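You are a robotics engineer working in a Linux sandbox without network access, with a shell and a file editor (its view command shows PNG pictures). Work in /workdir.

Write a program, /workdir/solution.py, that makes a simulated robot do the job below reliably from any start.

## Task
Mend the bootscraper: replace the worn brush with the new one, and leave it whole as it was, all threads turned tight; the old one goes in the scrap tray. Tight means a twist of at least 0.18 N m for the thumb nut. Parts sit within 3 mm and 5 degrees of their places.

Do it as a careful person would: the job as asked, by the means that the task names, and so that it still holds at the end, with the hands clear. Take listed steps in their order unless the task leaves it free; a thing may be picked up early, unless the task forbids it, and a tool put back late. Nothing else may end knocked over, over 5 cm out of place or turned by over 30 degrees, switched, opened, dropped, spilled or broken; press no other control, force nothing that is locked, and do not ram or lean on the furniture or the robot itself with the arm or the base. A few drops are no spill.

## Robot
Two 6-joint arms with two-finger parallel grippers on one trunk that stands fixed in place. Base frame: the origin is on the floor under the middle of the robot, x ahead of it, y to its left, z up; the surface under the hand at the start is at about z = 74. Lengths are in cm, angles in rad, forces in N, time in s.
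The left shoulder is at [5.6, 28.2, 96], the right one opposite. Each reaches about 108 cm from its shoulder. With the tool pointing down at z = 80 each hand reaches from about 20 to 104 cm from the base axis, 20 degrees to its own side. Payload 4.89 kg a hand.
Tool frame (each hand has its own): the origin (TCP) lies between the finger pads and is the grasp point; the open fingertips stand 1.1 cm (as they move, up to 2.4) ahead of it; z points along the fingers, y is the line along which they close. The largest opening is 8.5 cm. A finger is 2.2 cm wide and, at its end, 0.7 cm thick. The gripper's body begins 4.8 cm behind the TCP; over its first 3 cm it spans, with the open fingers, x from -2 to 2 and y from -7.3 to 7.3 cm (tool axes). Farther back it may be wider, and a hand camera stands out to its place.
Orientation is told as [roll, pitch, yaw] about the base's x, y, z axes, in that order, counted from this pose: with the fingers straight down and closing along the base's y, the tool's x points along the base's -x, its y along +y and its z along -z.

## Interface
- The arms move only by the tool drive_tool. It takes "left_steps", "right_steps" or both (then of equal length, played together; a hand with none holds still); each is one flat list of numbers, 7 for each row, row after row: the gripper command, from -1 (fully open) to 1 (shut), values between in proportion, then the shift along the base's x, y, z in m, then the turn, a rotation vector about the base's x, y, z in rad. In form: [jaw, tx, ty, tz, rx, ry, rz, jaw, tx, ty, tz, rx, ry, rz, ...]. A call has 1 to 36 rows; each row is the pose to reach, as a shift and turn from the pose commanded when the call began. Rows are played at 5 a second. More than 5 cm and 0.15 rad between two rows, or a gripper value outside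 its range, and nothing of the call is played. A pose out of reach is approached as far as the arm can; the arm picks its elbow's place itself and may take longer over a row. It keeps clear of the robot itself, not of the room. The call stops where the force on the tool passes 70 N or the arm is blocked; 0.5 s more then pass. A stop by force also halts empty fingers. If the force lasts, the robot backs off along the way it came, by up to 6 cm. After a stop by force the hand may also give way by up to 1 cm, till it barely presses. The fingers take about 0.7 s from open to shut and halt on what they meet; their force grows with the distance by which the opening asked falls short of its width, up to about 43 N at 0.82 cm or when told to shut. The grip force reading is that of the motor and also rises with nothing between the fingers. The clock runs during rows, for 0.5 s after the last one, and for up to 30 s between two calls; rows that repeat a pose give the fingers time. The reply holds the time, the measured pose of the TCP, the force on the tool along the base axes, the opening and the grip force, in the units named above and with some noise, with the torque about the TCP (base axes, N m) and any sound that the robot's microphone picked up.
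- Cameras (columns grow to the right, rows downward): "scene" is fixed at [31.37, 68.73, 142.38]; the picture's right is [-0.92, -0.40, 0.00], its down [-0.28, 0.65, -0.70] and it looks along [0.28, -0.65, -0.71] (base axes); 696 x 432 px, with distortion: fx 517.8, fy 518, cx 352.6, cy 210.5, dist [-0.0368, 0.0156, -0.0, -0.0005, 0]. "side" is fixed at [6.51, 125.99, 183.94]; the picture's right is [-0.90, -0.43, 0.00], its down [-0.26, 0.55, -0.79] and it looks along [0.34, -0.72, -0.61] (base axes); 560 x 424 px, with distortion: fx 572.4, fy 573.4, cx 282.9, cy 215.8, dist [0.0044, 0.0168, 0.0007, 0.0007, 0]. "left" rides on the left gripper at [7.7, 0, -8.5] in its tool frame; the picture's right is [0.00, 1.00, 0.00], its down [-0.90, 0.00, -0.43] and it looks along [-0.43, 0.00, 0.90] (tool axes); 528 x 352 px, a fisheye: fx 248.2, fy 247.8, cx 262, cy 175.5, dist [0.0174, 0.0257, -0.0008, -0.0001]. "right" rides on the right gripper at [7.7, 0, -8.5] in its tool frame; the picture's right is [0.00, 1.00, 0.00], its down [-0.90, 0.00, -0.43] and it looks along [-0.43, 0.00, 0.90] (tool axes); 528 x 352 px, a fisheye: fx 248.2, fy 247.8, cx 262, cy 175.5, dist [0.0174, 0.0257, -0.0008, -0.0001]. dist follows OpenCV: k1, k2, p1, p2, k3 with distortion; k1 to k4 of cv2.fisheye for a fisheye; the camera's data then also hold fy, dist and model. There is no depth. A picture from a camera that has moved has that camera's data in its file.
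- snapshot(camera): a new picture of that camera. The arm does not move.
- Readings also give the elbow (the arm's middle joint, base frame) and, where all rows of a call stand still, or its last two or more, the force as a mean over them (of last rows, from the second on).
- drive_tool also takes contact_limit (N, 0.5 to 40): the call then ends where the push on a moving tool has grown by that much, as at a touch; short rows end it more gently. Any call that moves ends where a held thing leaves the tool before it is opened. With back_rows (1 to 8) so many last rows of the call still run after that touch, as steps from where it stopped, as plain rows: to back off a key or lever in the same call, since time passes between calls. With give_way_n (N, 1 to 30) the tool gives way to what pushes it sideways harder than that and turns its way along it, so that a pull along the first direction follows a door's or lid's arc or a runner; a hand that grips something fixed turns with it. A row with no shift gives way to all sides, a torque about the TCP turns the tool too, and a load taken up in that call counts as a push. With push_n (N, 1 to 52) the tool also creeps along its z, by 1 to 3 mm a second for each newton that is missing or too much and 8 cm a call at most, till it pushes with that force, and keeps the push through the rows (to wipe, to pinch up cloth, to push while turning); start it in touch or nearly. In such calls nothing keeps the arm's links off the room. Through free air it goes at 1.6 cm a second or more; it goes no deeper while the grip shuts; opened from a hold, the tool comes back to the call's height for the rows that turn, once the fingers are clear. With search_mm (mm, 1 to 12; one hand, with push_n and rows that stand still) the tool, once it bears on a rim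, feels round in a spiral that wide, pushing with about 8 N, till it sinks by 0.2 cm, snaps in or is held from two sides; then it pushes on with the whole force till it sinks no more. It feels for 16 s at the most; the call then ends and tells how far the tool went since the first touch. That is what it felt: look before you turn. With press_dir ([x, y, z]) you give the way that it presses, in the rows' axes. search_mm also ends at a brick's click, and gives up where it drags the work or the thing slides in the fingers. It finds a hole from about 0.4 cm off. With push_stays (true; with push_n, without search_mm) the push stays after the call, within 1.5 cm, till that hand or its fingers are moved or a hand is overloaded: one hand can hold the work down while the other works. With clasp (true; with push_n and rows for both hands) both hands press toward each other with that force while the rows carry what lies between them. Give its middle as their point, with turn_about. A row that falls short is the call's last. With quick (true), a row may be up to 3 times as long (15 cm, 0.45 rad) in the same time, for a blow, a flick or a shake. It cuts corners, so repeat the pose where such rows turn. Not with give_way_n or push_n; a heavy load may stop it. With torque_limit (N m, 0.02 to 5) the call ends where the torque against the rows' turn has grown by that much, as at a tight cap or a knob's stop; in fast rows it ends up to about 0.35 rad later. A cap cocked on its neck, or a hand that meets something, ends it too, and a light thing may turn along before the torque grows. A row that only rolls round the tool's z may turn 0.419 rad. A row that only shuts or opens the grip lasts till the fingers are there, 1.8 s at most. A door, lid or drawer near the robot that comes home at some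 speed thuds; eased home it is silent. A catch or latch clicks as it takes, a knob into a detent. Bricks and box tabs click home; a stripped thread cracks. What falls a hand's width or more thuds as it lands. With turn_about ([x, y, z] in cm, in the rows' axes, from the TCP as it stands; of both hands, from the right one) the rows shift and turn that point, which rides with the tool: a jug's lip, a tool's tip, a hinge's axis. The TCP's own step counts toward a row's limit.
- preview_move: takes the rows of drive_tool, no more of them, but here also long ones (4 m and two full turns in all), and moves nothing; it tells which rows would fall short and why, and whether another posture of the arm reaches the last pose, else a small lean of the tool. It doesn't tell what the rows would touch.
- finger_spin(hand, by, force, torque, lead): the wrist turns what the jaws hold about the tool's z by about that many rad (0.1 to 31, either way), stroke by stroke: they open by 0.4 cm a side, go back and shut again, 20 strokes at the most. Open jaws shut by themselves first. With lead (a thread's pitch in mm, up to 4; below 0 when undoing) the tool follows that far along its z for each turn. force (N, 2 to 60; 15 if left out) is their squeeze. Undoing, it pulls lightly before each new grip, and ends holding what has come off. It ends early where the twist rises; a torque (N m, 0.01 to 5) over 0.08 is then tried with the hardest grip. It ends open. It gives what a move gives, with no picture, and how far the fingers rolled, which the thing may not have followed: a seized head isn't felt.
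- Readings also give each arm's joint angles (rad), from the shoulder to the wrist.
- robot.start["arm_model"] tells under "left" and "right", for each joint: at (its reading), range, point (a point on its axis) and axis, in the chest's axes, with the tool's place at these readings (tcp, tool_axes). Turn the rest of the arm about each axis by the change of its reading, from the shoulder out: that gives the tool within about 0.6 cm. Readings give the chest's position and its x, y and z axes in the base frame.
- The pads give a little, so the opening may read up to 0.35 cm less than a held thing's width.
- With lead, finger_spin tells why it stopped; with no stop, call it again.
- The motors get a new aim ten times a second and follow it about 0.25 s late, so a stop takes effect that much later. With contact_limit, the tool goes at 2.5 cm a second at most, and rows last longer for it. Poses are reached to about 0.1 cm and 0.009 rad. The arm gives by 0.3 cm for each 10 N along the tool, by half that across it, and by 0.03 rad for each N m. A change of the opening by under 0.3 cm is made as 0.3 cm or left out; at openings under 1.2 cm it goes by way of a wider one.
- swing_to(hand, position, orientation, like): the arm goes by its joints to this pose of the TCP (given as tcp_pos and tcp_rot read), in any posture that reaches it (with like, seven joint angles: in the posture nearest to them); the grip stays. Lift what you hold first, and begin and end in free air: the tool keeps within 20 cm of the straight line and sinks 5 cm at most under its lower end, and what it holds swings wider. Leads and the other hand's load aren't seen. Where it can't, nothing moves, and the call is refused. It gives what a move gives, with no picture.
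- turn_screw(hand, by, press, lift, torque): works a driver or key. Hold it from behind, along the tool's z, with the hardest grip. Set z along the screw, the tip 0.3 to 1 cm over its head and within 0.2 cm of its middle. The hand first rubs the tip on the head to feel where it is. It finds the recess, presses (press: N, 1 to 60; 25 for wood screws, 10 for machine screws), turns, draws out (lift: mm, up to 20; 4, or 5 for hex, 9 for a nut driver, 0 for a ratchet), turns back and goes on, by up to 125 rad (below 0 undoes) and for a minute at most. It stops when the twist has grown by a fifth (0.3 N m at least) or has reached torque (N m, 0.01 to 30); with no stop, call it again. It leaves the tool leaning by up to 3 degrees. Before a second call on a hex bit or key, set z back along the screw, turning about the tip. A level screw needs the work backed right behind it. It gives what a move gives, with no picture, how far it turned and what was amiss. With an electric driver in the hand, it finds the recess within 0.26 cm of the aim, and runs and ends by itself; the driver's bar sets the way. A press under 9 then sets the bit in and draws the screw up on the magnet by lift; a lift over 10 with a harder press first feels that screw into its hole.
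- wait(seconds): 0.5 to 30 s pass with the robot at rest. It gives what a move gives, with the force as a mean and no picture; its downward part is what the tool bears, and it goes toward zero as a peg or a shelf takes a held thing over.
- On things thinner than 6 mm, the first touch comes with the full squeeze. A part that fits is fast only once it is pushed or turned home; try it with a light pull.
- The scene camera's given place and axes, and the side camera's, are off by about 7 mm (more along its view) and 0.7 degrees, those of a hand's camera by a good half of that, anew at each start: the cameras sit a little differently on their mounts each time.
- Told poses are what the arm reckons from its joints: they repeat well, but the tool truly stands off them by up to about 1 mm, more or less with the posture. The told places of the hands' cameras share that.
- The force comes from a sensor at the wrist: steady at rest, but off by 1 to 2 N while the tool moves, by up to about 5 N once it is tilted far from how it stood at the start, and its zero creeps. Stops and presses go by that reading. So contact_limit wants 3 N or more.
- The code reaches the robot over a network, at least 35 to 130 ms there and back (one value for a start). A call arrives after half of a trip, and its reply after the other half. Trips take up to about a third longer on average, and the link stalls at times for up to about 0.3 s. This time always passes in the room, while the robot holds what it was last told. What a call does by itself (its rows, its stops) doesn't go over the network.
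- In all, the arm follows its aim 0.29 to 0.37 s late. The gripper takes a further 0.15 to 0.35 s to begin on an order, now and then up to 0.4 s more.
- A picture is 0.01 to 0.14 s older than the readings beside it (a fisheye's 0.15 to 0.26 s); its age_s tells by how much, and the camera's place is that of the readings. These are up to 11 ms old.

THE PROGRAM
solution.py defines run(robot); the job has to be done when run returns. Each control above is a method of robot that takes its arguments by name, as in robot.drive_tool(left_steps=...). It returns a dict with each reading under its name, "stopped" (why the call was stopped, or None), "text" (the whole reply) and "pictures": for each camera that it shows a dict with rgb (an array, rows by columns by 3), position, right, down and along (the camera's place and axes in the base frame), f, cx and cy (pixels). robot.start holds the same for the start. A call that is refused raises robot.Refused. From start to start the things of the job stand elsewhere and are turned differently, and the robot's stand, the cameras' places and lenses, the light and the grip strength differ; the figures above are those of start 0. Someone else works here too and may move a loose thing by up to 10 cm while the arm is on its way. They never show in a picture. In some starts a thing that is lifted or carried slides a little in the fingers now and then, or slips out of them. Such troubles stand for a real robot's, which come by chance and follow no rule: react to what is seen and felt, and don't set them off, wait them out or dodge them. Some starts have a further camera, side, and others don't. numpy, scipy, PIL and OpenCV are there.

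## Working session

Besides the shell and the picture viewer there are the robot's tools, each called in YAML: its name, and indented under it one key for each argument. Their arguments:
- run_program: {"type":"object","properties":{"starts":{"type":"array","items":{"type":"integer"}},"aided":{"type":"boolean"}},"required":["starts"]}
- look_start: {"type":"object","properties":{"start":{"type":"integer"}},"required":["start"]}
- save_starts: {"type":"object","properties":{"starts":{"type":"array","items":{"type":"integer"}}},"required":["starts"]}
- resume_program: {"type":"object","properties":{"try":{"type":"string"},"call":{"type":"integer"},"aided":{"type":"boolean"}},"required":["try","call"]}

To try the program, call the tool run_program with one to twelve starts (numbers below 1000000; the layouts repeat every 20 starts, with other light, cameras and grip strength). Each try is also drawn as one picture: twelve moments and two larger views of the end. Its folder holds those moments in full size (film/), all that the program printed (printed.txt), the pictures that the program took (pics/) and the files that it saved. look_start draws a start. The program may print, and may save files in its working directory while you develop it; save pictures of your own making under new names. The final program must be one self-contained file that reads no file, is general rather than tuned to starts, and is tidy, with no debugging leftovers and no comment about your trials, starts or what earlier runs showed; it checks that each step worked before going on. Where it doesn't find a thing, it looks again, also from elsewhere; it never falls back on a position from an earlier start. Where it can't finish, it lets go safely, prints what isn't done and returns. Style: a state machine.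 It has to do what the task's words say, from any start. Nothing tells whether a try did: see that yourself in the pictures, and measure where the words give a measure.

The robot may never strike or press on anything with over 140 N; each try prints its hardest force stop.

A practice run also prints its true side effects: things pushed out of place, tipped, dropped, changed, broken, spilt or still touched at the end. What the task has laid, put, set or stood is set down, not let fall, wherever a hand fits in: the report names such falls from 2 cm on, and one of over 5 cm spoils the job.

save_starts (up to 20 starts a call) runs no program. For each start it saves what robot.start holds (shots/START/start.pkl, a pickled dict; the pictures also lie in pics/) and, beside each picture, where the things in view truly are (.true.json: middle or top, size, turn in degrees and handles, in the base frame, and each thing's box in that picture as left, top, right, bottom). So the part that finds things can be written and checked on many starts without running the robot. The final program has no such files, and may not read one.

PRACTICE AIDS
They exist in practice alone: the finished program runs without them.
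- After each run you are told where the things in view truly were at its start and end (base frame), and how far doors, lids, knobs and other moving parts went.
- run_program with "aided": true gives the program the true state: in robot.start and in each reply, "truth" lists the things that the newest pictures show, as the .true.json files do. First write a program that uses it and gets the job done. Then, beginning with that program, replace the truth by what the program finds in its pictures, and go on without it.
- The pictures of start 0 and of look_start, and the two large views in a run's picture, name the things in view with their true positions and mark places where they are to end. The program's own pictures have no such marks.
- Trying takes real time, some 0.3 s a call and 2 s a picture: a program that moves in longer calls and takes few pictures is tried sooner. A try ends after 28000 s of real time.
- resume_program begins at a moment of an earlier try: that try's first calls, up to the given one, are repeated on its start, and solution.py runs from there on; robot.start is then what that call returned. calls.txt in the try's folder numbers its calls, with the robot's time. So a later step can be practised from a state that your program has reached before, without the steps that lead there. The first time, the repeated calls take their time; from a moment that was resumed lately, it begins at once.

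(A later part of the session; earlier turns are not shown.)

```bash
cd /workdir && cat src/20_vision.py
```

```text
# ---------------------------------------------------------------- pictures

def box_points(x, y, z):
    """Points all over a box, given as three (low, high) ranges."""
    axes = [np.linspace(low, high, 5) for low, high in (x, y, z)]
    return np.stack(np.meshgrid(*axes), -1).reshape(-1, 3)


def gripper_boxes(opening):
    """Boxes round the fingers and the palm, in the tool frame."""
    tip, gap = fingertip(opening), opening / 2
    boxes = [box_points((-3.0, 3.0), (-4.0, 4.0), (-9.0, -4.8))]
    for side in (np.array([1, 1, 1]), np.array([1, -1, 1])):
        boxes += [side * box_points((-1.1, 1.1), (gap, gap + 0.8), (tip - 3.8, tip)),
                  side * box_points((-1.9, 1.9), (gap, gap + 2.8), (tip - 5.5, tip - 3.6)),
                  side * box_points((-1.9, 1.9), (gap / 2, 7.3), (-6.0, tip - 5.5))]
    return boxes


def wall_boxes(frame):
    """Boxes round the two upright side brushes, in the base frame."""
    return [frame.to_base(box_points((-WALL_END, WALL_END),
                                     (side * WALL_INSIDE, side * WALL_OUTSIDE),
                                     (0.0, WALL_HEIGHT))) for side in (1, -1)]


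def told_pose(picture):
    axes = np.array([picture[k] for k in ("right", "down", "along")], float).T
    return np.array(picture["position"], float), Rotation.from_matrix(axes).as_matrix()


class Camera:
    """What is known of one camera: its colour cast, its seat on the hand and that seat's error."""

    def __init__(self, picture, tool=None):
        self.mount = np.zeros(6)
        self.mat_colour = None
        if tool is not None:
            place, axes = told_pose(picture)
            self.seat, self.seat_axes = tool.to_own(place), tool.axes.T @ axes


class View:
    """One picture. For a hand camera, tool is the hand's pose and opening its opening."""

    def __init__(self, picture, camera, tool=None, opening=None):
        self.picture, self.camera, self.tool = picture, camera, tool
        self.rgb = np.asarray(picture["rgb"], np.float32)
        if tool is None:
            self.told_place, self.told_axes = told_pose(picture)
        else:
            self.told_place, self.told_axes = tool.to_base(camera.seat), tool.axes @ camera.seat_axes
        self.fisheye = picture.get("model") == "fisheye"
        height, width = self.rgb.shape[:2]
        self.clear = np.zeros((height, width), np.float32)
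        self.clear[2:-2, 2:-2] = 1
        if self.fisheye:
            rows, columns = np.mgrid[:height, :width]
            self.clear[np.hypot(columns - width / 2, rows - height / 2) > 0.52 * width] = 0
        if tool is not None:
            self.clear *= self.unhidden([tool.to_base(box @ TOOL_DOWN)
                                         for box in gripper_boxes(opening)], 8)
        # Mostly hue and little brightness, so that shadows make weak edges.
        self.hues = self.rgb @ np.float32([[1.5, 0, 0.1], [-1.5, 0.9, 0.1], [0, -0.9, 0.1]])
        self.colours = self._classify()

    def place(self, mount=None):
        mount = self.camera.mount if mount is None else mount
        return self.told_place + self.told_axes @ mount[:3]

    def project(self, points, mount=None):
        """The pixels of points in the base frame."""
        mount = self.camera.mount if mount is None else mount
        axes = self.told_axes @ Rotation.from_rotvec(mount[3:]).as_matrix()
        x, y, z = np.moveaxis((points - self.place(mount)) @ axes, -1, 0)
        pic = self.picture
        k = pic.get("dist", np.zeros(5))
        if self.fisheye:
            radius = np.hypot(x, y) + 1e-9
            angle = np.arctan2(radius, z)
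            scale = angle * np.polyval([k[3], k[2], k[1], k[0], 1], angle ** 2) / radius
            x, y = x * scale, y * scale
        else:
            x, y = (np.clip(c / np.maximum(z, 1e-3), -1.5, 1.5) for c in (x, y))
            r2 = x * x + y * y
            scale = np.polyval([k[4], k[1], k[0], 1], r2)
            x, y = (x * scale + 2 * k[2] * x * y + k[3] * (r2 + 2 * x * x),
                    y * scale + 2 * k[3] * x * y + k[2] * (r2 + 2 * y * y))
        return np.stack([pic["f"] * x + pic["cx"], pic.get("fy", pic["f"]) * y + pic["cy"]], -1)

    def unhidden(self, boxes, margin):
        """A mask that is 0 where the boxes show, widened by margin pixels."""
        mask = np.ones(self.rgb.shape[:2], np.uint8)
        for box in boxes:
            hull = cv2.convexHull(np.clip(self.project(box), -2000, 2000).astype(np.int32))
            cv2.fillConvexPoly(mask, hull, 0)
            cv2.polylines(mask, [hull], True, 0, 2 * margin)
        return mask.astype(np.float32)

    def _classify(self):
        """For each colour of the kit, how well each pixel has it; the mat sets the white point."""
        logs = np.log(cv2.GaussianBlur(self.rgb, (0, 0), 1.0) + 8)
        redness, yellowness = logs[..., 0] - logs[..., 1], logs[..., 1] - logs[..., 2]
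        usable = (logs[..., 1] > np.log(58)) & (yellowness > -0.12) & (yellowness < 0.24)
        green = usable & (redness < -0.02) & (self.clear > 0)
        if green.sum() > 1500:
            green &= redness < np.percentile(redness[green], 20) + 0.05
            self.camera.mat_colour = np.median(logs[green], 0)
        mat = self.camera.mat_colour
        if mat is None:
            mat = np.log([115.0, 135.0, 122.0])
        a = redness - (mat[0] - mat[1])
        b = yellowness - (mat[1] - mat[2])
        light = logs[..., 1] - mat[1]
        warm = ramp(a, 0.26, 0.34) * ramp(a, 0.75, 0.6) * ramp(b, 0.04, 0.11) * ramp(b, 0.52, 0.4)
        grey = ramp(a, 0.08, 0.16) * ramp(a, 0.42, 0.32) * ramp(np.abs(b), 0.18, 0.1)
        yellow = ramp(b, 0.38, 0.55) * ramp(a, 0.8, 0.6)
        glare = ramp(self.rgb[..., :2].min(-1), 228, 245)
        return {"red": ramp(a - b, 0.36, 0.55) * ramp(a, 0.4, 0.55),
                "warm": warm,
                "wood": np.maximum(warm * ramp(light, -0.05, 0.2), 0.7 * glare),
                "yellow": yellow,
                "brass": np.maximum(yellow, glare),
                "grey": grey * ramp(light, -1.1, -0.8) * ramp(light, 0.45, 0.25),
                "dark": grey * ramp(light, 0.05, -0.35)}


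def sample(image, pixels):
    """The image's values at an array of pixels, 0 outside it."""
    pixels = np.asarray(pixels, np.float32)
    grid = pixels.reshape(len(pixels), -1, 2)
    values = cv2.remap(image, grid[..., 0].copy(), grid[..., 1].copy(), cv2.INTER_LINEAR)
    return values.reshape(pixels.shape[:-1] + image.shape[2:])


# ------------------------------------------------- finding things by colour
# A pattern is a list of patches: (colour, height over the top face, points).
# A colour with "not " before it must be missing there.

UNSEEN = 0.35


def grid(us, vs):
    return np.array([(u, v) for u in us for v in vs], float)


def ring(radius, count):
    angles = np.arange(count) * 2 * np.pi / count
    return radius * np.stack([np.cos(angles), np.sin(angles)], -1)


def both_ends(colour, height, points):
    return [(colour, height, points), (colour, height, -points)]


def brush_pattern(bristles, back):
    return [(bristles, 2.0, grid((-6, -4, -2, 0, 2, 4, 6), (-0.9, 0.9))),
            *both_ends("not " + bristles, 2.0, grid((-5, -2.5, 0, 2.5, 5), (3.4,))),
            *both_ends(back, 0.0, grid((9.5, 10.4, 12.4), (-1.2, 1.2))),
            ("not " + back, 0.0, np.vstack([grid((-12, -10, 10, 12), (-3.2, 3.2)),
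                                            grid((-14, 14), (-1, 0, 1))]))]


FRAME_PATTERN = [*both_ends("red", 7.9, grid((-5, -2.5, 0, 2.5, 5), (5.8,))),
                 *both_ends("warm", 0.0, grid((10, 12, 14.2), (-8.2, -4, 4, 8.2))),
                 ("not warm", 0.0, np.vstack([grid((-16, 16), (-7, -3, 3, 7)),
                                              grid((-14, -11, 11, 14), (-10, 10))]))]
TRAY_PATTERN = [*both_ends("yellow", -0.5, grid((2, 6, 10, 13.6), (-4.3, -3.2, 3.2, 4.3))),
                *both_ends("not yellow", -0.5, grid((-12, -6, 0, 6, 12), (6.6,))),
                *both_ends("not yellow", -0.5, grid((15.8,), (-3, 0, 3)))]
NEW_BRUSH_PATTERN = brush_pattern("red", "wood")
WORN_BRUSH_PATTERN = brush_pattern("dark", "grey")
NUT_PATTERN = [("brass", 0.0, ring(0.95, 10)),
               *both_ends("not brass", 0.0, ring(2.3, 12)[:6])]


def colour_at(views, colour, points):
    """How well the points (rows, columns, 3) show a colour, over all views that see them."""
    total, weight = 0.01 * UNSEEN, 0.01
    for view in views:
        pixels = view.project(points)
        seen = sample(view.clear, pixels)
        value = sample(view.colours[colour.split()[-1]].astype(np.float32), pixels)
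        total = total + seen * (1 - value if colour.startswith("not ") else value)
        weight = weight + seen
    return (total / weight).astype(np.float32)


def match(views, pattern, pose):
    """How well the pattern shows at this pose, from 0 to 1."""
    parts = [colour_at(views, colour, pose.to_base([[(*p, height) for p in points]])).mean()
             for colour, height, points in pattern]
    return float(np.prod(parts) ** (1 / len(parts)))


def search(views, pattern, middle, reach, yaws=np.arange(0, np.pi, np.pi / 60), cell=0.4):
    """The level pose within reach of middle at which the pattern shows best, and its match."""
    inner = int(reach / cell)
    border = int(max(np.linalg.norm(p, axis=1).max() for _, _, p in pattern) / cell) + 2
    offsets = np.arange(-inner - border, inner + border + 1) * cell
    plane = np.stack([*np.meshgrid(offsets, offsets, indexing="ij"),
                      np.zeros((len(offsets),) * 2)], -1) + middle
    maps = {key: cv2.GaussianBlur(colour_at(views, key[0], plane + key[1] * UP), (0, 0), 0.6)
            for key in {patch[:2] for patch in pattern}}
    size, best, best_pose = 2 * inner + 1, -1.0, None
    for yaw in yaws:
        score = np.ones((size, size), np.float32)
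        for colour, height, points in pattern:
            cells = np.rint(points @ turn([0, 0, yaw])[:2, :2].T / cell).astype(int) + border
            score *= sum(maps[colour, height][i:i + size, j:j + size] for i, j in cells) / len(cells)
        score = cv2.GaussianBlur(score, (0, 0), 0.8)
        i, j = np.unravel_index(score.argmax(), score.shape)
        if score[i, j] > best:
            best, best_pose = score[i, j], Pose(plane[i + border, j + border], yaw)
    return best_pose, match(views, pattern, best_pose)


# ------------------------------------------------ measuring things by edges
# An outline is an array of rows [point, outward direction] in the thing's own frame.

def straight_edge(start, end, outward, spacing):
    count = int(np.hypot(*np.subtract(end, start)) / spacing) + 1
    return np.array([(*p, 0, *outward, 0) for p in np.linspace(start, end, count)], float)


def round_edge(middle, radius, count, outward):
    return np.array([(*(middle + radius * d), 0, *(outward * d), 0) for d in ring(1, count)])


def end_outline(length, width, start, corner, spacing):
    """The end of a rectangle's outline, from start on along x and without its corners."""
    x, y = length / 2, width / 2
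    return np.vstack([straight_edge((x, corner - y), (x, y - corner), (1, 0), spacing),
                      straight_edge((start, y), (x - corner, y), (0, 1), spacing),
                      straight_edge((start, -y), (x - corner, -y), (0, -1), spacing)])


def with_other_end(outline):
    return np.vstack([outline, outline * [-1, -1, 1, -1, -1, 1]])


BOARD_OUTLINE = (with_other_end(end_outline(BOARD_LENGTH, BOARD_WIDTH, 7.0, 0.8, 0.4))
                 - [0, 0, BOARD_BEVEL, 0, 0, 0])
TRAY_OUTLINE = with_other_end(end_outline(TRAY_LENGTH, TRAY_WIDTH, 0.5, 1.5, 0.8))
BRUSH_OUTLINE = with_other_end(np.vstack([end_outline(BRUSH_LENGTH, BRUSH_WIDTH, 8.0, 0.35, 0.22),
                                          round_edge((HOLE_AT, 0), HOLE_RADIUS, 24, -1)]))
NEAR_END_OUTLINE = BRUSH_OUTLINE[BRUSH_OUTLINE[:, 0] < 0] + [HOLE_AT, 0, 0, 0, 0, 0]
NUT_OUTLINE = np.vstack([round_edge((0, 0), NUT_RADIUS, 40, 1),
                         round_edge((0, 0), NUT_BORE, 20, -1)])


def find_edges(view, mask, outline, pose, mount, span):
    """Look across the outline for colour steps, up to span cm away.

    Gives the outline's points, the pixels of their steps, the directions
    across them, their weights, and how many points were in view.
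    """
    points, outward = pose.to_base(outline[:, :3]), outline[:, 3:] @ pose.axes.T
    pixels = view.project(points, mount)
    along = view.project(points + 0.05 * np.cross(pose.axes[:, 2], outward), mount) - pixels
    along /= np.linalg.norm(along, axis=1, keepdims=True) + 1e-9
    across = along[:, ::-1] * [1, -1]
    to_camera = view.place(mount) - points
    distance = np.linalg.norm(to_camera, axis=1)
    spans = np.maximum(span * view.picture["f"] / distance, 1.5)
    steps = np.arange(-np.ceil(spans.max()) - 4, np.ceil(spans.max()) + 4.1, 0.5)
    lines = pixels[:, None] + steps[:, None] * across[:, None]
    profile = sum(sample(view.hues, lines + shift * along[:, None]) for shift in (-1, 0, 1)) / 3
    profile = cv2.GaussianBlur(profile, (9, 1), 1.2)
    slope = np.linalg.norm(np.gradient(profile, 0.5, axis=1), axis=2)
    peak = np.zeros_like(slope, bool)
    peak[:, 1:-1] = (slope[:, 1:-1] >= slope[:, :-2]) & (slope[:, 1:-1] > slope[:, 2:])
    merit = slope * peak * (np.abs(steps) <= spans[:, None]) * np.exp(-(steps / spans[:, None]) ** 2)
    rows, best = np.arange(len(points)), np.clip(merit.argmax(1), 1, len(steps) - 2)
    before, top, after = (slope[rows, best + k] for k in (-1, 0, 1))
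    shift = steps[best] + 0.25 * (before - after) / np.minimum(before - 2 * top + after, -1e-6)
    in_view = sample(mask, pixels) > 0.99
    found = in_view & (merit[rows, best] > 0) & (top > 3)
    # An edge whose side face shows has a second step close by, and counts less.
    side_shows = np.sum(to_camera * outward, axis=1) > 0
    weight = ramp(top, 0, 12) * np.where(side_shows, 0.4, 1.0)
    steps_at = pixels + shift[:, None] * across
    return outline[found, :3], steps_at[found], across[found], weight[found], int(in_view.sum())


# How far a fit may stray from its guess: along and about the thing's own axes.
FREE = (3.0, 3.0, 3.0, 0.1, 0.3, 0.3)
FLAT = (3.0, 3.0, 1e-3, 1e-4, 1e-4, 0.3)
MOUNT_SLACK = (0.4, 0.4, 0.4, 0.008, 0.008, 0.008)

Fit = namedtuple("Fit", "share pose mount")


def fit(views, outline, guess, slack, spans=(0.7, 0.35, 0.15, 0.08), boxes=(), calibrate=False):
    """Lay the outline on the views' edges; with calibrate, fit their camera's mount too.

    The fit's share tells how much of the visible outline lies on an edge.
    """
    masks = [view.clear * view.unhidden(boxes, 3) for view in views]
    scales = np.r_[slack, MOUNT_SLACK if calibrate else ()]
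    state = np.zeros(len(scales))

    def unpack(x):
        return guess @ Pose.from_vector(x), x[6:] if calibrate else None

    def misses(x):
        pose, mount = unpack(x)
        return np.concatenate([
            np.sum((view.project(pose.to_base(points), mount) - pixels) * across, axis=1)
            for view, (points, pixels, across, _, _) in zip(views, edges)])

    def costs(x):
        miss = misses(x)
        softened = np.sign(miss) * softness * np.sqrt(np.log1p((miss / softness) ** 2))
        return np.r_[softened * weights / 0.5, x / scales]

    for span in spans:
        edges = [find_edges(view, mask, outline, *unpack(state), span)
                 for view, mask in zip(views, masks)]
        weights = np.concatenate([e[3] for e in edges])
        if len(weights) < 12:
            return Fit(0.0, guess, None)
        softness = max(0.5, 4 * span)
        state = least_squares(costs, state, x_scale=scales, max_nfev=12).x
    return Fit(float(np.sum(np.abs(misses(state)) < 1.0) / sum(e[4] for e in edges)), *unpack(state))


def best_fit(view, outline, guesses, slack, **options):
    """The best of the fits that begin at these guesses; an earlier one wins a close contest."""
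    best = None
    for guess in guesses:
        found = fit([view], outline, guess, slack, **options)
        if best is None or found.share > best.share + 0.03:
            best = found
        if best.share > 0.93:
            break
    return best
```

```bash
cd /workdir && cat src/30_arm.py && cat dev/wrap.py
```

```text
# ---------------------------------------------------------------- the arms

TRAVEL_Z = 89.5     # empty fingers pass over the side brushes
LOOK_Z = 99.0       # a whole brush is in the picture
HIGH_Z = 106.0      # over all that stands on the table


class Setback(Exception):
    """A step didn't work."""


class Arm:
    """One arm with its gripper and camera.

    Its aim is the pose last commanded, from which each call counts its rows.
    Its load is the width of what it holds, or None.
    """

    def __init__(self, robot, name):
        self.robot, self.name, self.readings = robot, name, robot.start
        self.shoulder = np.add(robot.start["chest position"], robot.start["arm_model"][name]["point"][0])
        self.side = np.sign(self.shoulder[1])
        self.jaw, self.load, self.aim = -1.0, None, self.pose
        self.camera = Camera(robot.start["pictures"][name], self.pose)

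    def read(self, reading):
        return np.array(self.readings[f"{self.name}_{reading}"], float)

    @property
    def pose(self):
        return self.unwound(Pose.from_vector([*self.read("tcp_pos"), *self.read("tcp_rot")]))

    @property
    def opening(self):
        return float(self.read("gripper_width"))

    # What the arm can reach

    def bearing(self, point):
        """The hand's yaw at this point with the wrist in the middle of its range."""
        x, y = (point - self.shoulder)[:2]
        return np.arctan2(y, x) + self.side * np.arcsin(min(1.0, WRIST_ASIDE / np.hypot(x, y)))

    def unwound(self, pose):
        """The pose with its yaw counted as the wrist has to turn to it."""
        bearing = self.bearing(pose.origin)
        return Pose(pose.origin, bearing + wrap(pose.yaw - bearing), pose.pitch, pose.roll)

    def nearest_reachable(self, pose, spare=0.0):
        rise = pose.origin[2] + WRIST_ABOVE - self.shoulder[2]
        ahead = WRIST_BEHIND + np.sqrt(max((ARM_STRETCH - spare) ** 2 - rise ** 2, 0.0))
        share = min(1.0, np.hypot(ahead, WRIST_ASIDE) / apart(pose.origin, self.shoulder))
        origin = at_height(self.shoulder + share * (pose.origin - self.shoulder), pose.origin[2])
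        bearing = self.bearing(origin)
        yaw = bearing + np.clip(wrap(pose.yaw - bearing), -WRIST_RANGE, WRIST_RANGE)
        return Pose(origin, yaw, pose.pitch, pose.roll)

    def reaches(self, pose):
        return np.allclose(self.nearest_reachable(pose).vector, self.unwound(pose).vector)

    # Moving

    def take_readings(self, reply, aim=None):
        """Keep a reply's readings; without an aim that still holds, the pose stands in for it."""
        self.readings = reply
        self.aim = aim if aim is not None and not reply["stopped"] else self.pose
        if self.load is not None and self.opening < self.load - 0.7:
            self.load = None
            raise Setback(f"the {self.name} hand lost what it held")
        return reply["stopped"]

    def drive(self, poses, **options):
        """Play one row for each pose. Gives why the call was stopped, or None."""
        steps = []
        for pose in poses:
            rotation = Rotation.from_matrix(pose.axes @ self.aim.axes.T).as_rotvec()
            steps += [self.jaw, *(pose.origin - self.aim.origin) / 100, *rotation]
        reply = self.robot.drive_tool(**{f"{self.name}_steps": [float(s) for s in steps]}, **options)
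        return self.take_readings(reply, poses[-1])

    def feel_way(self, *poses, step, limit=None):
        """Go straight through the poses; tells whether something stopped the hand on the way."""
        path = path_through([self.aim, *map(self.unwound, poses)], step)
        path.append(path[-1])
        options = {} if limit is None else {"contact_limit": limit}
        for rows in np.array_split(np.array(path), len(path) // 24 + 1):
            if self.drive(list(rows), **options):
                return True
            if np.linalg.norm(self.pose.origin - self.aim.origin) > 1.0:
                self.aim = self.pose
                raise Setback(f"the {self.name} hand fell short")
        return False

    def move(self, *poses, step=4.0, limit=None):
        if self.feel_way(*poses, step=step, limit=limit):
            raise Setback(f"the {self.name} hand met something")

    def rise(self, z):
        if self.aim.origin[2] < z - 0.1:
            above = Pose(at_height(self.aim.origin, z), self.aim.yaw, self.aim.pitch, self.aim.roll)
            self.move(self.nearest_reachable(above), step=3.0)

    def travel(self, pose, opening):
        """Take the empty hand up, over and down to a pose, and set its opening on the way."""
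        self.rise(TRAVEL_Z)
        self.jaw = max(-1.0, 1 - 2 * opening / FULL_OPENING)
        self.move(self.nearest_reachable(pose.levelled(max(pose.origin[2], TRAVEL_Z)), 1.0))
        if pose.origin[2] < TRAVEL_Z:
            self.move(pose, step=1.0, limit=6)

    def park(self):
        place = Pose([self.shoulder[0] + 44, self.shoulder[1], HIGH_Z])
        if apart(self.aim.origin, place.origin) > 2:
            self.rise(LOOK_Z)
            self.move(place)

    def settle(self):
        """Let the hand come to rest, and learn from where it rests what its aim is."""
        aim = self.aim
        self.take_readings(self.robot.wait(seconds=0.5), aim)
        self.aim = Pose.from_vector(aim.vector + 0.3 * (self.pose.vector - aim.vector))

    def true_up(self, pose):
        """Reach a pose with an exact yaw. The wrist ignores small turns, so it swings out and back."""
        self.move(pose, step=1.0)
        for _ in range(4):
            if abs(wrap(self.pose.yaw - pose.yaw)) < 0.002:
                return
            self.drive([self.aim @ Pose([0, 0, 0], 0.028)])
            self.drive([self.unwound(pose)])
            self.settle()

    # Gripping and looking

    def open(self, opening):
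        self.jaw, self.load = max(-1.0, 1 - 2 * opening / FULL_OPENING), None
        self.drive([self.aim] * 3)

    def grip(self, width):
        """Shut on a thing of this width."""
        self.jaw = 1.0
        self.drive([self.aim] * 3)
        if not -0.5 < self.opening - width < 0.4:
            self.open(width + 1.5)
            raise Setback(f"the {self.name} hand didn't get its grip")
        self.load = self.opening

    def spin(self, **options):
        """Turn a nut with the fingers. Gives why they stopped."""
        self.load = None
        return self.take_readings(self.robot.finger_spin(hand=self.name, **options)) or ""

    def look(self):
        self.settle()
        picture = self.robot.snapshot(camera=self.name)["pictures"][self.name]
        return View(picture, self.camera, self.pose, self.opening)

    def look_at(self, pose, z=LOOK_Z):
        """A view from above along this pose's yaw."""
        self.travel(Pose(at_height(pose.origin - 4 * heading(pose.yaw), z), pose.yaw), FULL_OPENING)
        return self.look()


# ---- dev tracing
import pickle as _pk, traceback as _tb, builtins as _bi, time as _time
_T = open('trace.txt', 'w'); _LOG = []; _ST = {'clock': 0, 'truth': {}, 'job': None}
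np.set_printoptions(precision=2, suppress=True, linewidth=250)
def _t(*a): _bi.print('%6.1f' % _ST['clock'], *a, file=_T, flush=True)
def print(*a): _t('PRINT', *a); _bi.print(int(_ST['clock']), *a)
def _p(p): return '[%.2f %.2f %.2f | %.1f %.1f %.2f]' % (*p.origin, *np.degrees([p.roll, p.pitch, p.yaw]))
Pose.__repr__ = _p
class _Robot:
    def __init__(s, r): s.r = r; s.start = r.start; s.Refused = r.Refused; s.n = 0
    def __getattr__(s, k):
        f = getattr(s.r, k)
        def g(**kw):
            s.n += 1
            rep = f(**kw); _ST['clock'] = rep.get('clock', _ST['clock'])
            h = kw.get('hand') or ('left' if 'left_steps' in kw else 'right')
            if k in ('drive_tool', 'finger_spin'):
                o = {a: b for a, b in kw.items() if not a.endswith('steps')}
                _t(' #%d' % s.n, k[:5], h[0], len(kw.get(h + '_steps', ())) // 7, o or '', rep[h + '_tcp_pos'], rep[h + '_tcp_rot'], 'F', rep[h + '_force'], 'M', rep[h + '_moment'], 'w', rep[h + '_gripper_width'], rep[h + '_finger_force'], rep['stopped'] or '', {a: b for a, b in rep.items() if not a.startswith(('left_', 'right_', 'chest')) and a not in ('text', 'stopped', 'clock', 'truth', 'pictures')} or '')
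            if k == 'snapshot':
                for t in rep.get('truth', []):
                    if 'centre' in t:
                        v = (t['centre'], t['yaw'], t.get('tilt'))
                        if _ST['truth'].get(t['name']) != v: _t('     TRUTH', t['name'], *v)
                        _ST['truth'][t['name']] = v
                _ST['last_truth'] = rep.get('truth')
            return rep
        return g
_look = Arm.look
def _look2(s):
    v = _look(s); _LOG.append(dict(cam=s.name, pic=v.picture, tool=v.tool.vector, width=s.opening, mount=s.camera.mount.copy(), seat=(s.camera.seat, s.camera.seat_axes), mat=s.camera.mat_colour, clock=_ST['clock'], truth=_ST.get('last_truth'), frame=_ST['job'].frame.vector, state=_ST.get('state')))
    _t('  look', len(_LOG) - 1, s.name, v.tool); return v
Arm.look = _look2
_fit = fit
def fit(views, outline, guess, *a, **k):
    r = _fit(views, outline, guess, *a, **k)
    n = [x for x, y in globals().items() if y is outline and x.endswith('OUTLINE')]
    _t('    fit', *n, '%.2f' % r.share, r.pose, 'moved', guess.inverse @ r.pose, '' if r.mount is None else r.mount * [1, 1, 1, 1e3, 1e3, 1e3]); return r
_search = search
def search(views, pattern, *a, **k):
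    r = _search(views, pattern, *a, **k)
    _t('    search', *[x for x, y in globals().items() if y is pattern and x.endswith('PATTERN')], '%.2f' % r[1], r[0]); return r
def _wrap(name):
    f = getattr(Job, name)
    def g(s, *a, **k):
        if not a and name in _STATES: _ST['state'] = name
        _t('>>' if name in _STATES else '>', name, *[getattr(x, 'name', x) for x in a if not isinstance(x, (View, list))])
        r = f(s, *a, **k)
        if 'held' in name or 'carry_nut' in name: _t('  hold', s.hold)
        return r
    g.__name__ = name; setattr(Job, name, g)
import inspect as _in
_STATES = [n for n, f in vars(Job).items() if callable(f) and not n.startswith('_') and n != 'run' and len(_in.signature(f).parameters) == 1 and n not in ('nut_on_stud', 'straddle_nut', 'grasp_nut')]
for _n, _f in list(vars(Job).items()):
    if _n in _STATES or _n.startswith(('find', 'carry', 'grasp', 'set_down', 'thread', 'lower', 'straddle', 'try_', 'look_at', 'track', 'check', 'calibrate')): _wrap(_n)
def run(robot):
    try:
        _ST['job'] = Job(_Robot(robot)); _ST['job'].run()
    except Exception:
        _t(_tb.format_exc()); raise
    finally:
        _pk.dump(_LOG, open('log.pkl', 'wb'))
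```

```bash
cd /workdir && cat src/40_task.py
```

```text
# ----------------------------------------------------------------- the job

BOARD_Z = TABLE_Z + MAT + BOARD_HEIGHT
CARRY_Z = BOARD_Z + STUD_HEIGHT + 1.0 + BRUSH_BACK      # a brush passes over the stud
OVER_WALLS_Z = BOARD_Z + WALL_HEIGHT + 2.0 + BRUSH_BACK
GATE_AT = WALL_END + BRUSH_LENGTH / 2 + 2.0             # from here a brush slides in between the walls

# Poses in the scraper's frame, whose x points to the stud.
SEAT = Pose([0, 0, BRUSH_BACK], np.pi)
NUT_SEAT = Pose([HOLE_AT, 0, BRUSH_BACK + NUT_HEIGHT], np.pi)
NUT_RESTS = [Pose([12.3, side * 6.2, NUT_HEIGHT], np.pi) for side in (1, -1)]

# How things lie in the hand; a brush is held by one end and points away from the camera.
BRUSH_HOLD, BRUSH_OPENING = Pose([8.8, 0, -0.9]), 5.6
NUT_HOLD, NUT_OPENING = Pose([0, 0, -1.0]), 4.2
NEAR_HOLE = Pose([-HOLE_AT, 0, 0])
BRUSH_POINTS = np.array([(u, v, -BRUSH_BACK) for u in np.linspace(-13, 13, 27) for v in (-2, 2)])

TIGHT, TWIST = 0.18, 0.35                               # N m: asked for, and applied
VISITS_ALLOWED = 7


class Thing:
    """How a thing looks, and where it was last seen."""

    def __init__(self, name, pattern, outline, slack, z):
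        self.name, self.pattern, self.outline, self.slack, self.z = name, pattern, outline, slack, z
        self.pose = None


class Job:
    """The state machine. Each state is a method that returns the next one.

    The states named look_at_... judge how far the work has come. They check
    the steps before them, and they are where it goes on after a setback.
    """

    def __init__(self, robot):
        self.robot = robot
        self.fitter, self.remover = Arm(robot, "right"), Arm(robot, "left")
        brush_z, nut_slack = TABLE_Z + MAT + BRUSH_BACK + 1.0, (3.0, 3.0, 3.0, 0.02, 0.02, 1e-4)
        self.scraper = Thing("scraper", FRAME_PATTERN, BOARD_OUTLINE, FLAT, BOARD_Z)
        self.tray = Thing("tray", TRAY_PATTERN, TRAY_OUTLINE, FLAT, TABLE_Z + MAT + TRAY_HEIGHT)
        self.worn = Thing("worn brush", WORN_BRUSH_PATTERN, BRUSH_OUTLINE, FREE, brush_z)
        self.new = Thing("new brush", NEW_BRUSH_PATTERN, BRUSH_OUTLINE, FREE, brush_z)
        self.nut = Thing("nut", NUT_PATTERN, NUT_OUTLINE, nut_slack, BOARD_Z + NUT_HEIGHT)
        self.hold = None
        self.worn_set_down = False
        self.twist = 0.0
        self.to_do = ["the worn brush isn't in the tray", "the new brush isn't fitted",
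                      "the nut isn't tightened on the new brush"]

    def run(self):
        state = checkpoint = self.survey
        visits = Counter()
        while state is not None and visits[state] < VISITS_ALLOWED:
            visits[state] += 1
            if state.__name__.startswith(("look_at", "calibrate")):
                checkpoint = state
            try:
                state = state()
            except (Setback, self.robot.Refused) as setback:
                print(f"{state.__name__}: {setback}")
                if self.fitter.load is None and self.remover.load is None:
                    state = checkpoint
        self.withdraw()
        print("Not done: " + "; ".join(self.to_do) if self.to_do else
              f"Done. The nut holds a twist of {self.twist:.2f} N m.")

    def withdraw(self):
        """Set down what a hand still holds, and take both hands clear."""
        for arm in (self.fitter, self.remover):
            try:
                if arm.load is not None:
                    arm.feel_way(arm.aim.levelled(TABLE_Z + 2.0), step=0.25, limit=4)
                    arm.open(arm.load + 1.5)
                arm.park()
            except (Setback, self.robot.Refused) as setback:
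                print(f"withdraw: {setback}")

    # States: getting to know the place

    def survey(self):
        start, middle = self.robot.start, np.array([65.0, 0.0, BOARD_Z])
        hands = [View(start["pictures"][arm.name], arm.camera,
                      Pose.from_vector([*start[arm.name + "_tcp_pos"], *start[arm.name + "_tcp_rot"]]),
                      FULL_OPENING) for arm in (self.fitter, self.remover)]
        scene = [View(start["pictures"]["scene"], Camera(start["pictures"]["scene"]))]
        self.scraper.pose, _ = max((search(views, FRAME_PATTERN, middle, 45, cell=0.5)
                                    for views in (hands, scene)), key=lambda found: found[1])
        self.remover.park()
        view = self.find(self.fitter, self.scraper)
        ends = (self.frame, self.frame.reversed())
        shows_nut = [search([view], NUT_PATTERN, (end @ NUT_SEAT).origin, 1.5, [0], 0.15)[1] for end in ends]
        if max(shows_nut) < 0.7:
            raise Setback("the nut doesn't show on either end")
        self.scraper.pose = ends[int(np.argmax(shows_nut))]
        self.fitter, self.remover = sorted((self.fitter, self.remover),
                                           key=lambda arm: -arm.side * np.sin(self.frame.yaw))
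        self.nut.pose, self.worn.pose = self.frame @ NUT_SEAT, self.frame @ SEAT
        return self.calibrate_fitter

    def calibrate_fitter(self):
        self.remover.park()
        self.calibrate(self.fitter)
        return self.look_at_nut_to_remove

    def calibrate_remover(self):
        self.fitter.park()
        self.calibrate(self.remover)
        return self.look_at_worn_brush

    # States: taking the nut off

    def look_at_nut_to_remove(self):
        self.track_frame(self.fitter, self.find(self.fitter, self.nut))
        u, v, _ = self.frame.to_own(self.nut.pose.origin)
        if self.nut_on_stud():
            return self.unscrew_nut
        if abs(v) < 4.2 and abs(u) < BOARD_LENGTH / 2:
            self.grasp_nut()
            return self.lay_nut_aside
        return self.calibrate_remover

    def unscrew_nut(self):
        arm = self.fitter
        self.straddle_nut()
        for _ in range(4):
            if "come off" in arm.spin(by=-25.0, lead=-THREAD_PITCH_MM, force=25, torque=1.0):
                arm.grip(2 * NUT_RADIUS)
                self.hold = NUT_HOLD
                return self.lay_nut_aside
        raise Setback("the nut didn't come off")

    def lay_nut_aside(self):
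        arm = self.fitter
        rest = min((self.frame @ rest for rest in NUT_RESTS), key=lambda p: apart(p.origin, arm.shoulder))
        self.carry_nut(rest)
        self.nut.pose = rest
        self.set_down(arm, rest, NUT_OPENING)
        return self.look_at_nut_to_remove

    # States: scrapping the worn brush

    def look_at_worn_brush(self):
        arm = self.remover
        self.find(arm, self.tray)
        view = self.find(arm, self.worn)
        if self.worn_set_down and self.in_tray(self.worn.pose):
            self.to_do.pop(0)
            return self.look_at_new_brush
        self.track_frame(arm, view)
        self.worn_set_down = False
        self.grasp_brush(arm, self.worn)
        return self.scrap_worn_brush

    def scrap_worn_brush(self):
        arm = self.remover
        place = (self.tray.pose @ Pose([0, 0, TRAY_FLOOR - TRAY_HEIGHT + BRUSH_BACK])).facing(self.handy_yaw(arm))
        self.carry_brush(arm, self.worn, place)
        view = self.look_at_held_brush(arm, self.worn)
        self.track_tray(view)
        place = (self.tray.pose @ Pose([0, 0, TRAY_FLOOR - TRAY_HEIGHT + BRUSH_BACK])).facing(place.yaw)
        self.carry_brush(arm, self.worn, place)
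        self.worn.pose = place
        self.set_down(arm, place, BRUSH_OPENING)
        self.worn_set_down = True
        return self.look_at_worn_brush

    # States: fitting the new brush

    def look_at_new_brush(self):
        arm = self.fitter
        self.remover.park()
        self.find(arm, self.scraper)
        self.track_frame(arm, arm.look_at(self.frame.reversed() @ Pose([1.7, 0, 0]), TRAVEL_Z + 2))
        self.find(arm, self.new)
        if self.is_seated(self.new.pose):
            self.to_do.pop(0)
            return self.look_at_nut_to_fit
        self.grasp_brush(arm, self.new)
        return self.fit_new_brush

    def fit_new_brush(self):
        arm = self.fitter
        self.carry_brush(arm, self.new, self.frame @ SEAT)
        self.check_frame(self.look_at_held_brush(arm, self.new))
        self.new.pose = self.frame @ SEAT
        seat = self.thread_on_stud(arm)
        seat = self.lower_onto_pin(arm, seat)
        self.set_down(arm, seat, BRUSH_OPENING)
        return self.look_at_new_brush

    # States: putting the nut back

    def look_at_nut_to_fit(self):
        view = self.find(self.fitter, self.nut)
        self.track_frame(self.fitter, view)
        if not self.nut_on_stud():
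            self.grasp_nut()
            return self.start_nut
        self.straddle_nut()
        return self.tighten_nut

    def start_nut(self):
        arm = self.fitter
        seat = self.frame @ NUT_SEAT
        self.carry_nut(seat)
        self.nut.pose = seat
        arm.feel_way(seat.raised(0.3) @ self.hold.inverse, step=0.15, limit=3)
        arm.drive([arm.aim] * 10, push_n=8, search_mm=3)
        arm.aim = arm.pose
        return self.tighten_nut

    def tighten_nut(self):
        arm = self.fitter
        for _ in range(4):
            if "torque asked" in arm.spin(by=25.0, lead=THREAD_PITCH_MM, force=20, torque=TWIST):
                return self.check_nut
        raise Setback("the nut didn't come tight")

    def check_nut(self):
        arm = self.fitter
        self.straddle_nut()
        if abs((self.frame @ NUT_SEAT).to_own(self.nut.pose.origin)[2]) > 0.3:
            raise Setback("the nut isn't down on the brush")
        self.twist = self.try_twist(arm)
        if self.twist < 1.3 * TIGHT:
            raise Setback("the nut still turns")
        self.to_do.pop(0)
        return None

    # Finding things

    @property
    def frame(self):
        return self.scraper.pose

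    def inward_yaw(self, arm):
        """The direction along the scraper from this hand's end to its middle."""
        return self.frame.reversed().yaw if arm is self.fitter else self.frame.yaw

    def handy_yaw(self, arm):
        """Midway between pointing away from the robot and pointing into the scraper."""
        return -arm.side * np.pi / 4

    def lookouts(self, arm, thing):
        """Where to look for a thing, and from what height: where it was, and then all over."""
        if thing.pose is None:
            beside = self.frame.origin - 27 * heading(self.inward_yaw(arm))
            yield Pose(beside, self.frame.yaw + np.pi / 2).facing(0), LOOK_Z
        else:
            yield thing.pose.facing(self.handy_yaw(arm)), LOOK_Z
            yield Pose(thing.pose.origin, thing.pose.yaw + np.pi / 2).facing(0), HIGH_Z
        for x, y in ((55, 30), (75, 30), (75, 0), (55, 0), (55, -20)):
            yield Pose([x, arm.side * y, TABLE_Z]), HIGH_Z

    def find(self, arm, thing):
        """Measure a thing's pose. Gives the view that shows it."""
        options = dict(yaws=[self.inward_yaw(arm)], cell=0.2) if thing is self.nut else {}
        for lookout, z in self.lookouts(arm, thing):
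            view = arm.look_at(lookout, z)
            if thing.pose is not None and self.measure(thing, view, [thing.pose], 0.85):
                return view
            pose, score = search([view], thing.pattern, at_height(lookout.origin, thing.z), 24, **options)
            if score < 0.55:
                continue
            if z != LOOK_Z or apart(pose.origin, lookout.origin) > 3 or abs(np.sin(pose.yaw - lookout.yaw)) > 0.3:
                view = arm.look_at(pose.facing(self.handy_yaw(arm)))
                pose, _ = search([view], thing.pattern, pose.origin, 8, **options)
            to_camera = (view.place() - pose.origin) / (view.place() - pose.origin)[2]
            rises = (0,) if thing.slack is FLAT else (-1, 1, 2.5)
            guesses = [Pose(pose.origin + rise * to_camera + shift * heading(pose.yaw), pose.yaw)
                       for shift in (0, -0.8, 0.8) for rise in rises]
            if self.measure(thing, view, guesses, 0.6):
                return view
        raise Setback(f"the {thing.name} wasn't found")

    def measure(self, thing, view, guesses, share):
        """Fit a thing's outline, and keep the pose if enough of the outline and its colours show."""
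        boxes = wall_boxes(guesses[0] if thing is self.scraper else self.frame)
        found = best_fit(view, thing.outline, guesses, thing.slack, boxes=boxes)
        if found.share < share or match([view], thing.pattern, found.pose) < 0.55:
            return False
        thing.pose = found.pose if thing.pose is None else found.pose.facing(thing.pose.yaw)
        return True

    def track_frame(self, arm, view):
        """Keep up with the scraper where the view shows it."""
        found = fit([view], BOARD_OUTLINE, self.frame, FLAT, boxes=wall_boxes(self.frame))
        if found.share > 0.7:
            self.scraper.pose = found.pose
        else:
            self.find(arm, self.scraper)

    def check_frame(self, view):
        found = fit([view], BOARD_OUTLINE, self.frame, FLAT, boxes=wall_boxes(self.frame))

    def track_tray(self, view):
        found = fit([view], TRAY_OUTLINE, self.tray.pose, FLAT)

    def calibrate(self, arm):
        """Fit the camera's mount and the scraper's pose together, to views from all sides."""
        self.find(arm, self.scraper)
        inward = self.inward_yaw(arm)
        across = Pose(self.frame.origin, inward + np.pi / 2).facing(arm.bearing(self.frame.origin))
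        low = TRAVEL_Z + 2
        views = [arm.look_at(Pose(self.frame.origin + 1.7 * heading(inward + np.pi), inward + np.pi), low),
                 arm.look_at(across @ Pose([6, 9, 0]), low),
                 arm.look_at(across @ Pose([6, 0, 0]), LOOK_Z + 4),
                 arm.look_at(across @ Pose([6, -9, 0]), low),
                 arm.look_at(Pose(self.frame.origin + 1.7 * heading(inward), inward), low)]
        boxes = wall_boxes(self.frame)
        found = fit(views, BOARD_OUTLINE, self.frame, FLAT, (1.2, 0.7, 0.35, 0.15, 0.08), boxes, True)
        if found.share < 0.85:
            raise Setback("the views of the scraper don't agree")
        self.scraper.pose, arm.camera.mount = found.pose, found.mount

    # Judging where things are

    def nut_on_stud(self):
        offset = (self.frame @ NUT_SEAT).to_own(self.nut.pose.origin)
        return np.hypot(*offset[:2]) < 0.6 and offset[2] > -0.8

    def in_tray(self, brush):
        u, v, z = self.tray.pose.to_own(brush.to_base(BRUSH_POINTS)).T
        return np.abs(u).max() < TRAY_LENGTH / 2 and np.abs(v).max() < TRAY_WIDTH / 2 and z.max() < -1.0

    def is_seated(self, brush):
        holes, seat = np.array([[HOLE_AT, 0, 0], [-HOLE_AT, 0, 0]]), self.frame @ SEAT
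        return np.abs(seat.to_own(brush.facing(seat.yaw).to_base(holes)) - holes).max() < 0.5

    def hits_scraper(self, points, margin, with_brush=False):
        """Whether any of the points lies in the scraper, or within the margin beside it."""
        u, v, z = self.frame.to_own(points).T
        u, v = np.abs(u) - margin, np.abs(v)
        board = (u < BOARD_LENGTH / 2) & (v < BOARD_WIDTH / 2 + margin) & (z < -0.3)
        walls = (u < WALL_END) & (v > WALL_INSIDE - margin) & (v < WALL_OUTSIDE + margin) & (z < WALL_HEIGHT)
        brush_top = np.where(u < BRISTLE_END, BRUSH_BACK + BRISTLE_HEIGHT, BRUSH_BACK - 0.3)
        brush = with_brush & (u < BRUSH_LENGTH / 2) & (v < BRUSH_WIDTH / 2 + margin) & (z < brush_top)
        return bool(np.any(board | walls | brush))

    def first_free_grip(self, arm, tools, opening, with_brush=False):
        """The first of these poses that the hand reaches without touching the scraper."""
        hand = np.vstack(gripper_boxes(opening)) @ TOOL_DOWN
        for margin in (0.3, 0.0):
            for tool in tools:
                if arm.reaches(tool.raised(4)) and not self.hits_scraper(tool.to_base(hand), margin, with_brush):
                    return tool
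        raise Setback("there is no room for a grip")

    # Handling the brushes

    def measure_near_end(self, view, brush, slack):
        """The pose of a brush whose near end is close before the camera."""
        end = brush @ NEAR_HOLE
        guesses = [end @ Pose([shift, 0, drop], 0, pitch)
                   for shift, drop, pitch in ((0, 0, 0), (0.7, 0, 0), (-0.7, 0, 0), (0, -0.7, 0), (0, 0.3, 0.2))]
        found = best_fit(view, NEAR_END_OUTLINE, guesses, slack, spans=(0.5, 0.25, 0.12, 0.06))
        if found.share < 0.55:
            raise Setback("the brush isn't where it should be")
        return found.pose @ NEAR_HOLE.inverse

    def grasp_brush(self, arm, brush):
        first = brush.pose.facing(self.handy_yaw(arm))
        tool = self.first_free_grip(arm, [(end @ BRUSH_HOLD.inverse).levelled()
                                          for end in (first, first.reversed())], BRUSH_OPENING)
        arm.travel(tool.raised(4), BRUSH_OPENING)
        brush.pose = self.measure_near_end(arm.look(), first.facing(tool.yaw), (1.0, 1.0, 0.5, 0.02, 0.005, 0.005))
        tool = (brush.pose @ BRUSH_HOLD.inverse).levelled()
        arm.move(tool.raised(3), tool, step=0.4, limit=5)
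        arm.grip(BRUSH_WIDTH)
        self.hold = arm.pose.inverse @ brush.pose

    def look_at_held_brush(self, arm, brush):
        """Measure how the brush lies in the hand; the flat pads keep it straight, but it may droop."""
        view = arm.look()
        hold = Pose([self.hold.origin[0], 0, self.hold.origin[2]], 0, self.hold.pitch)
        brush.pose = self.measure_near_end(view, view.tool @ hold, (1.0, 0.3, 0.5, 0.003, 0.1, 0.003))
        self.hold = view.tool.inverse @ brush.pose
        return view

    def carry_brush(self, arm, brush, goal):
        """Lift the held brush and bring it over the goal, low and between the walls if there is a way."""
        lowest = (arm.aim @ self.hold).to_base(BRUSH_POINTS)[:, 2].min()
        if lowest < CARRY_Z - BRUSH_BACK - 0.5:
            arm.move(arm.aim.raised(CARRY_Z - BRUSH_BACK - lowest), step=0.5, limit=12)
            self.look_at_held_brush(arm, brush)
        start, goal = arm.unwound(arm.aim @ self.hold), arm.unwound(goal.levelled(CARRY_Z))
        inward = arm.unwound(Pose(at_height(self.frame.origin, CARRY_Z), self.inward_yaw(arm)))
        gate, wide = (inward.origin - distance * heading(inward.yaw) for distance in (GATE_AT, GATE_AT + 5))
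        routes = ([], [Pose(gate, inward.yaw)],
                  [Pose(wide, start.yaw), Pose(gate, inward.yaw)], [Pose(gate, inward.yaw), Pose(wide, goal.yaw)],
                  [start.levelled(OVER_WALLS_Z), goal.levelled(OVER_WALLS_Z)])
        for route in routes:
            path = path_through([start, *route, goal], 1.0, 0.05)
            tools = [pose @ self.hold.inverse for pose in path]
            points = np.vstack([pose.to_base(BRUSH_POINTS) for pose in path])
            if all(map(arm.reaches, tools)) and not self.hits_scraper(points, 1.0):
                break
        try:
            arm.move(*tools, step=2.0, limit=8)
        finally:
            brush.pose = arm.pose @ self.hold

    def thread_on_stud(self, arm):
        """Lower the held brush until the stud is in its hole. Gives the seat, as it was felt."""
        for nudge in np.vstack([[0, 0], ring(0.15, 6), ring(0.3, 8)]):
            seat = self.frame @ SEAT @ Pose([*nudge, 0])
            arm.true_up(seat.raised(STUD_HEIGHT + 0.5) @ self.hold.inverse)
            if not arm.feel_way(seat.raised(PIN_HEIGHT + 0.4) @ self.hold.inverse, step=0.15, limit=4):
                return seat
            arm.move(arm.aim.raised(1.0), step=0.5)
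            self.look_at_held_brush(arm, self.new)
        raise Setback("the stud didn't go into the hole")

    def lower_onto_pin(self, arm, seat):
        """Swing the brush about the stud until its far end no longer bears on the pin."""
        for swing in (0, 0.01, -0.01, 0.02, -0.02):
            swung = seat @ NEAR_HOLE @ Pose([0, 0, 0], swing) @ NEAR_HOLE.inverse
            arm.true_up(swung.raised(PIN_HEIGHT + 0.4) @ self.hold.inverse)
            before = arm.read("moment")
            stopped = arm.feel_way(swung.raised(PIN_HEIGHT - 0.6) @ self.hold.inverse, step=0.15, limit=6)
            if not stopped and abs((arm.read("moment") - before) @ swung.axes[:, 1]) < 0.15:
                return swung
            arm.move(arm.aim.raised(1.0), step=0.5)
            self.look_at_held_brush(arm, self.new)
        raise Setback("the pin didn't go into the hole")

    def set_down(self, arm, place, opening):
        """Lower the held thing to its place, and let go once it bears there."""
        tool = place @ self.hold.inverse
        if arm.aim.origin[2] > tool.origin[2] + 1.2:
            arm.move(tool.raised(1.0), step=0.4, limit=5)
        if not arm.feel_way(tool.raised(-0.9), step=0.12, limit=4):
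            raise Setback("nothing bears the thing where it should")
        arm.open(opening)

    # Handling the nut

    def measure_nut(self, view, guess):
        pose, _ = search([view], NUT_PATTERN, guess.origin, 1.5, [guess.yaw], 0.1)
        found = best_fit(view, NUT_OUTLINE, [guess, pose, pose.raised(0.7), pose.raised(-0.7)],
                         self.nut.slack, spans=(0.35, 0.15, 0.06))
        if found.share < 0.6:
            raise Setback("the nut isn't where it should be")
        return found.pose

    def straddle_nut(self):
        """Put the open fingers round the nut."""
        arm = self.fitter
        turns = sorted(np.arange(-12, 12) * np.pi / 12, key=abs)
        tools = [Pose(self.nut.pose.origin - NUT_HOLD.origin, self.inward_yaw(arm) + angle) for angle in turns]
        tool = self.first_free_grip(arm, tools, NUT_OPENING, with_brush=True)
        if apart(arm.aim.origin, tool.origin) < 1.5 and arm.aim.origin[2] < tool.origin[2] + 4:
            arm.open(NUT_OPENING)
            arm.move(arm.aim.raised(3), tool.raised(3))
        else:
            arm.travel(tool.raised(3), NUT_OPENING)
        self.nut.pose = self.measure_nut(arm.look(), self.nut.pose)
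        tool = Pose(self.nut.pose.origin - NUT_HOLD.origin, tool.yaw)
        arm.move(tool.raised(2), tool, step=0.3, limit=5)

    def grasp_nut(self):
        self.straddle_nut()
        self.fitter.grip(2 * NUT_RADIUS)
        self.hold = NUT_HOLD

    def carry_nut(self, goal):
        """Bring the held nut over the goal, just higher than the stud."""
        arm, z = self.fitter, BOARD_Z + STUD_HEIGHT + 0.6 + NUT_HEIGHT - NUT_HOLD.origin[2]
        hand = np.vstack(gripper_boxes(2 * NUT_RADIUS)) @ TOOL_DOWN
        start, end = arm.aim.levelled(z), arm.unwound(goal.levelled(z))
        path = path_through([start, end], 1.0)
        if self.hits_scraper(np.vstack([pose.to_base(hand) for pose in path]), 0.3, with_brush=True):
            path = [start.levelled(TRAVEL_Z), end.levelled(TRAVEL_Z), end]
        try:
            arm.move(start, step=0.5, limit=12)
            arm.move(*path, step=2.0, limit=8)
        finally:
            self.nut.pose = (arm.pose @ self.hold).levelled(self.nut.z)
        view = arm.look()
        self.hold = Pose((view.tool.inverse @ self.measure_nut(view, view.tool @ self.hold)).origin)
        arm.move(goal.levelled(z + NUT_HOLD.origin[2]) @ self.hold.inverse, step=0.5)

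    def try_twist(self, arm):
        """Grip the nut and twist it on in small steps. Gives the twist that it bore."""
        arm.grip(2 * NUT_RADIUS)
        arm.settle()
        before, twist = arm.read("moment")[2], 0.0
        for _ in range(30):
            arm.drive([arm.aim @ Pose([0, 0, 0], -0.009)] * 2)
            twist = max(twist, abs(arm.read("moment")[2] - before))
            if twist > 0.8 * TWIST:
                break
        arm.open(NUT_OPENING)
        return twist


def run(robot):
    Job(robot).run()
```

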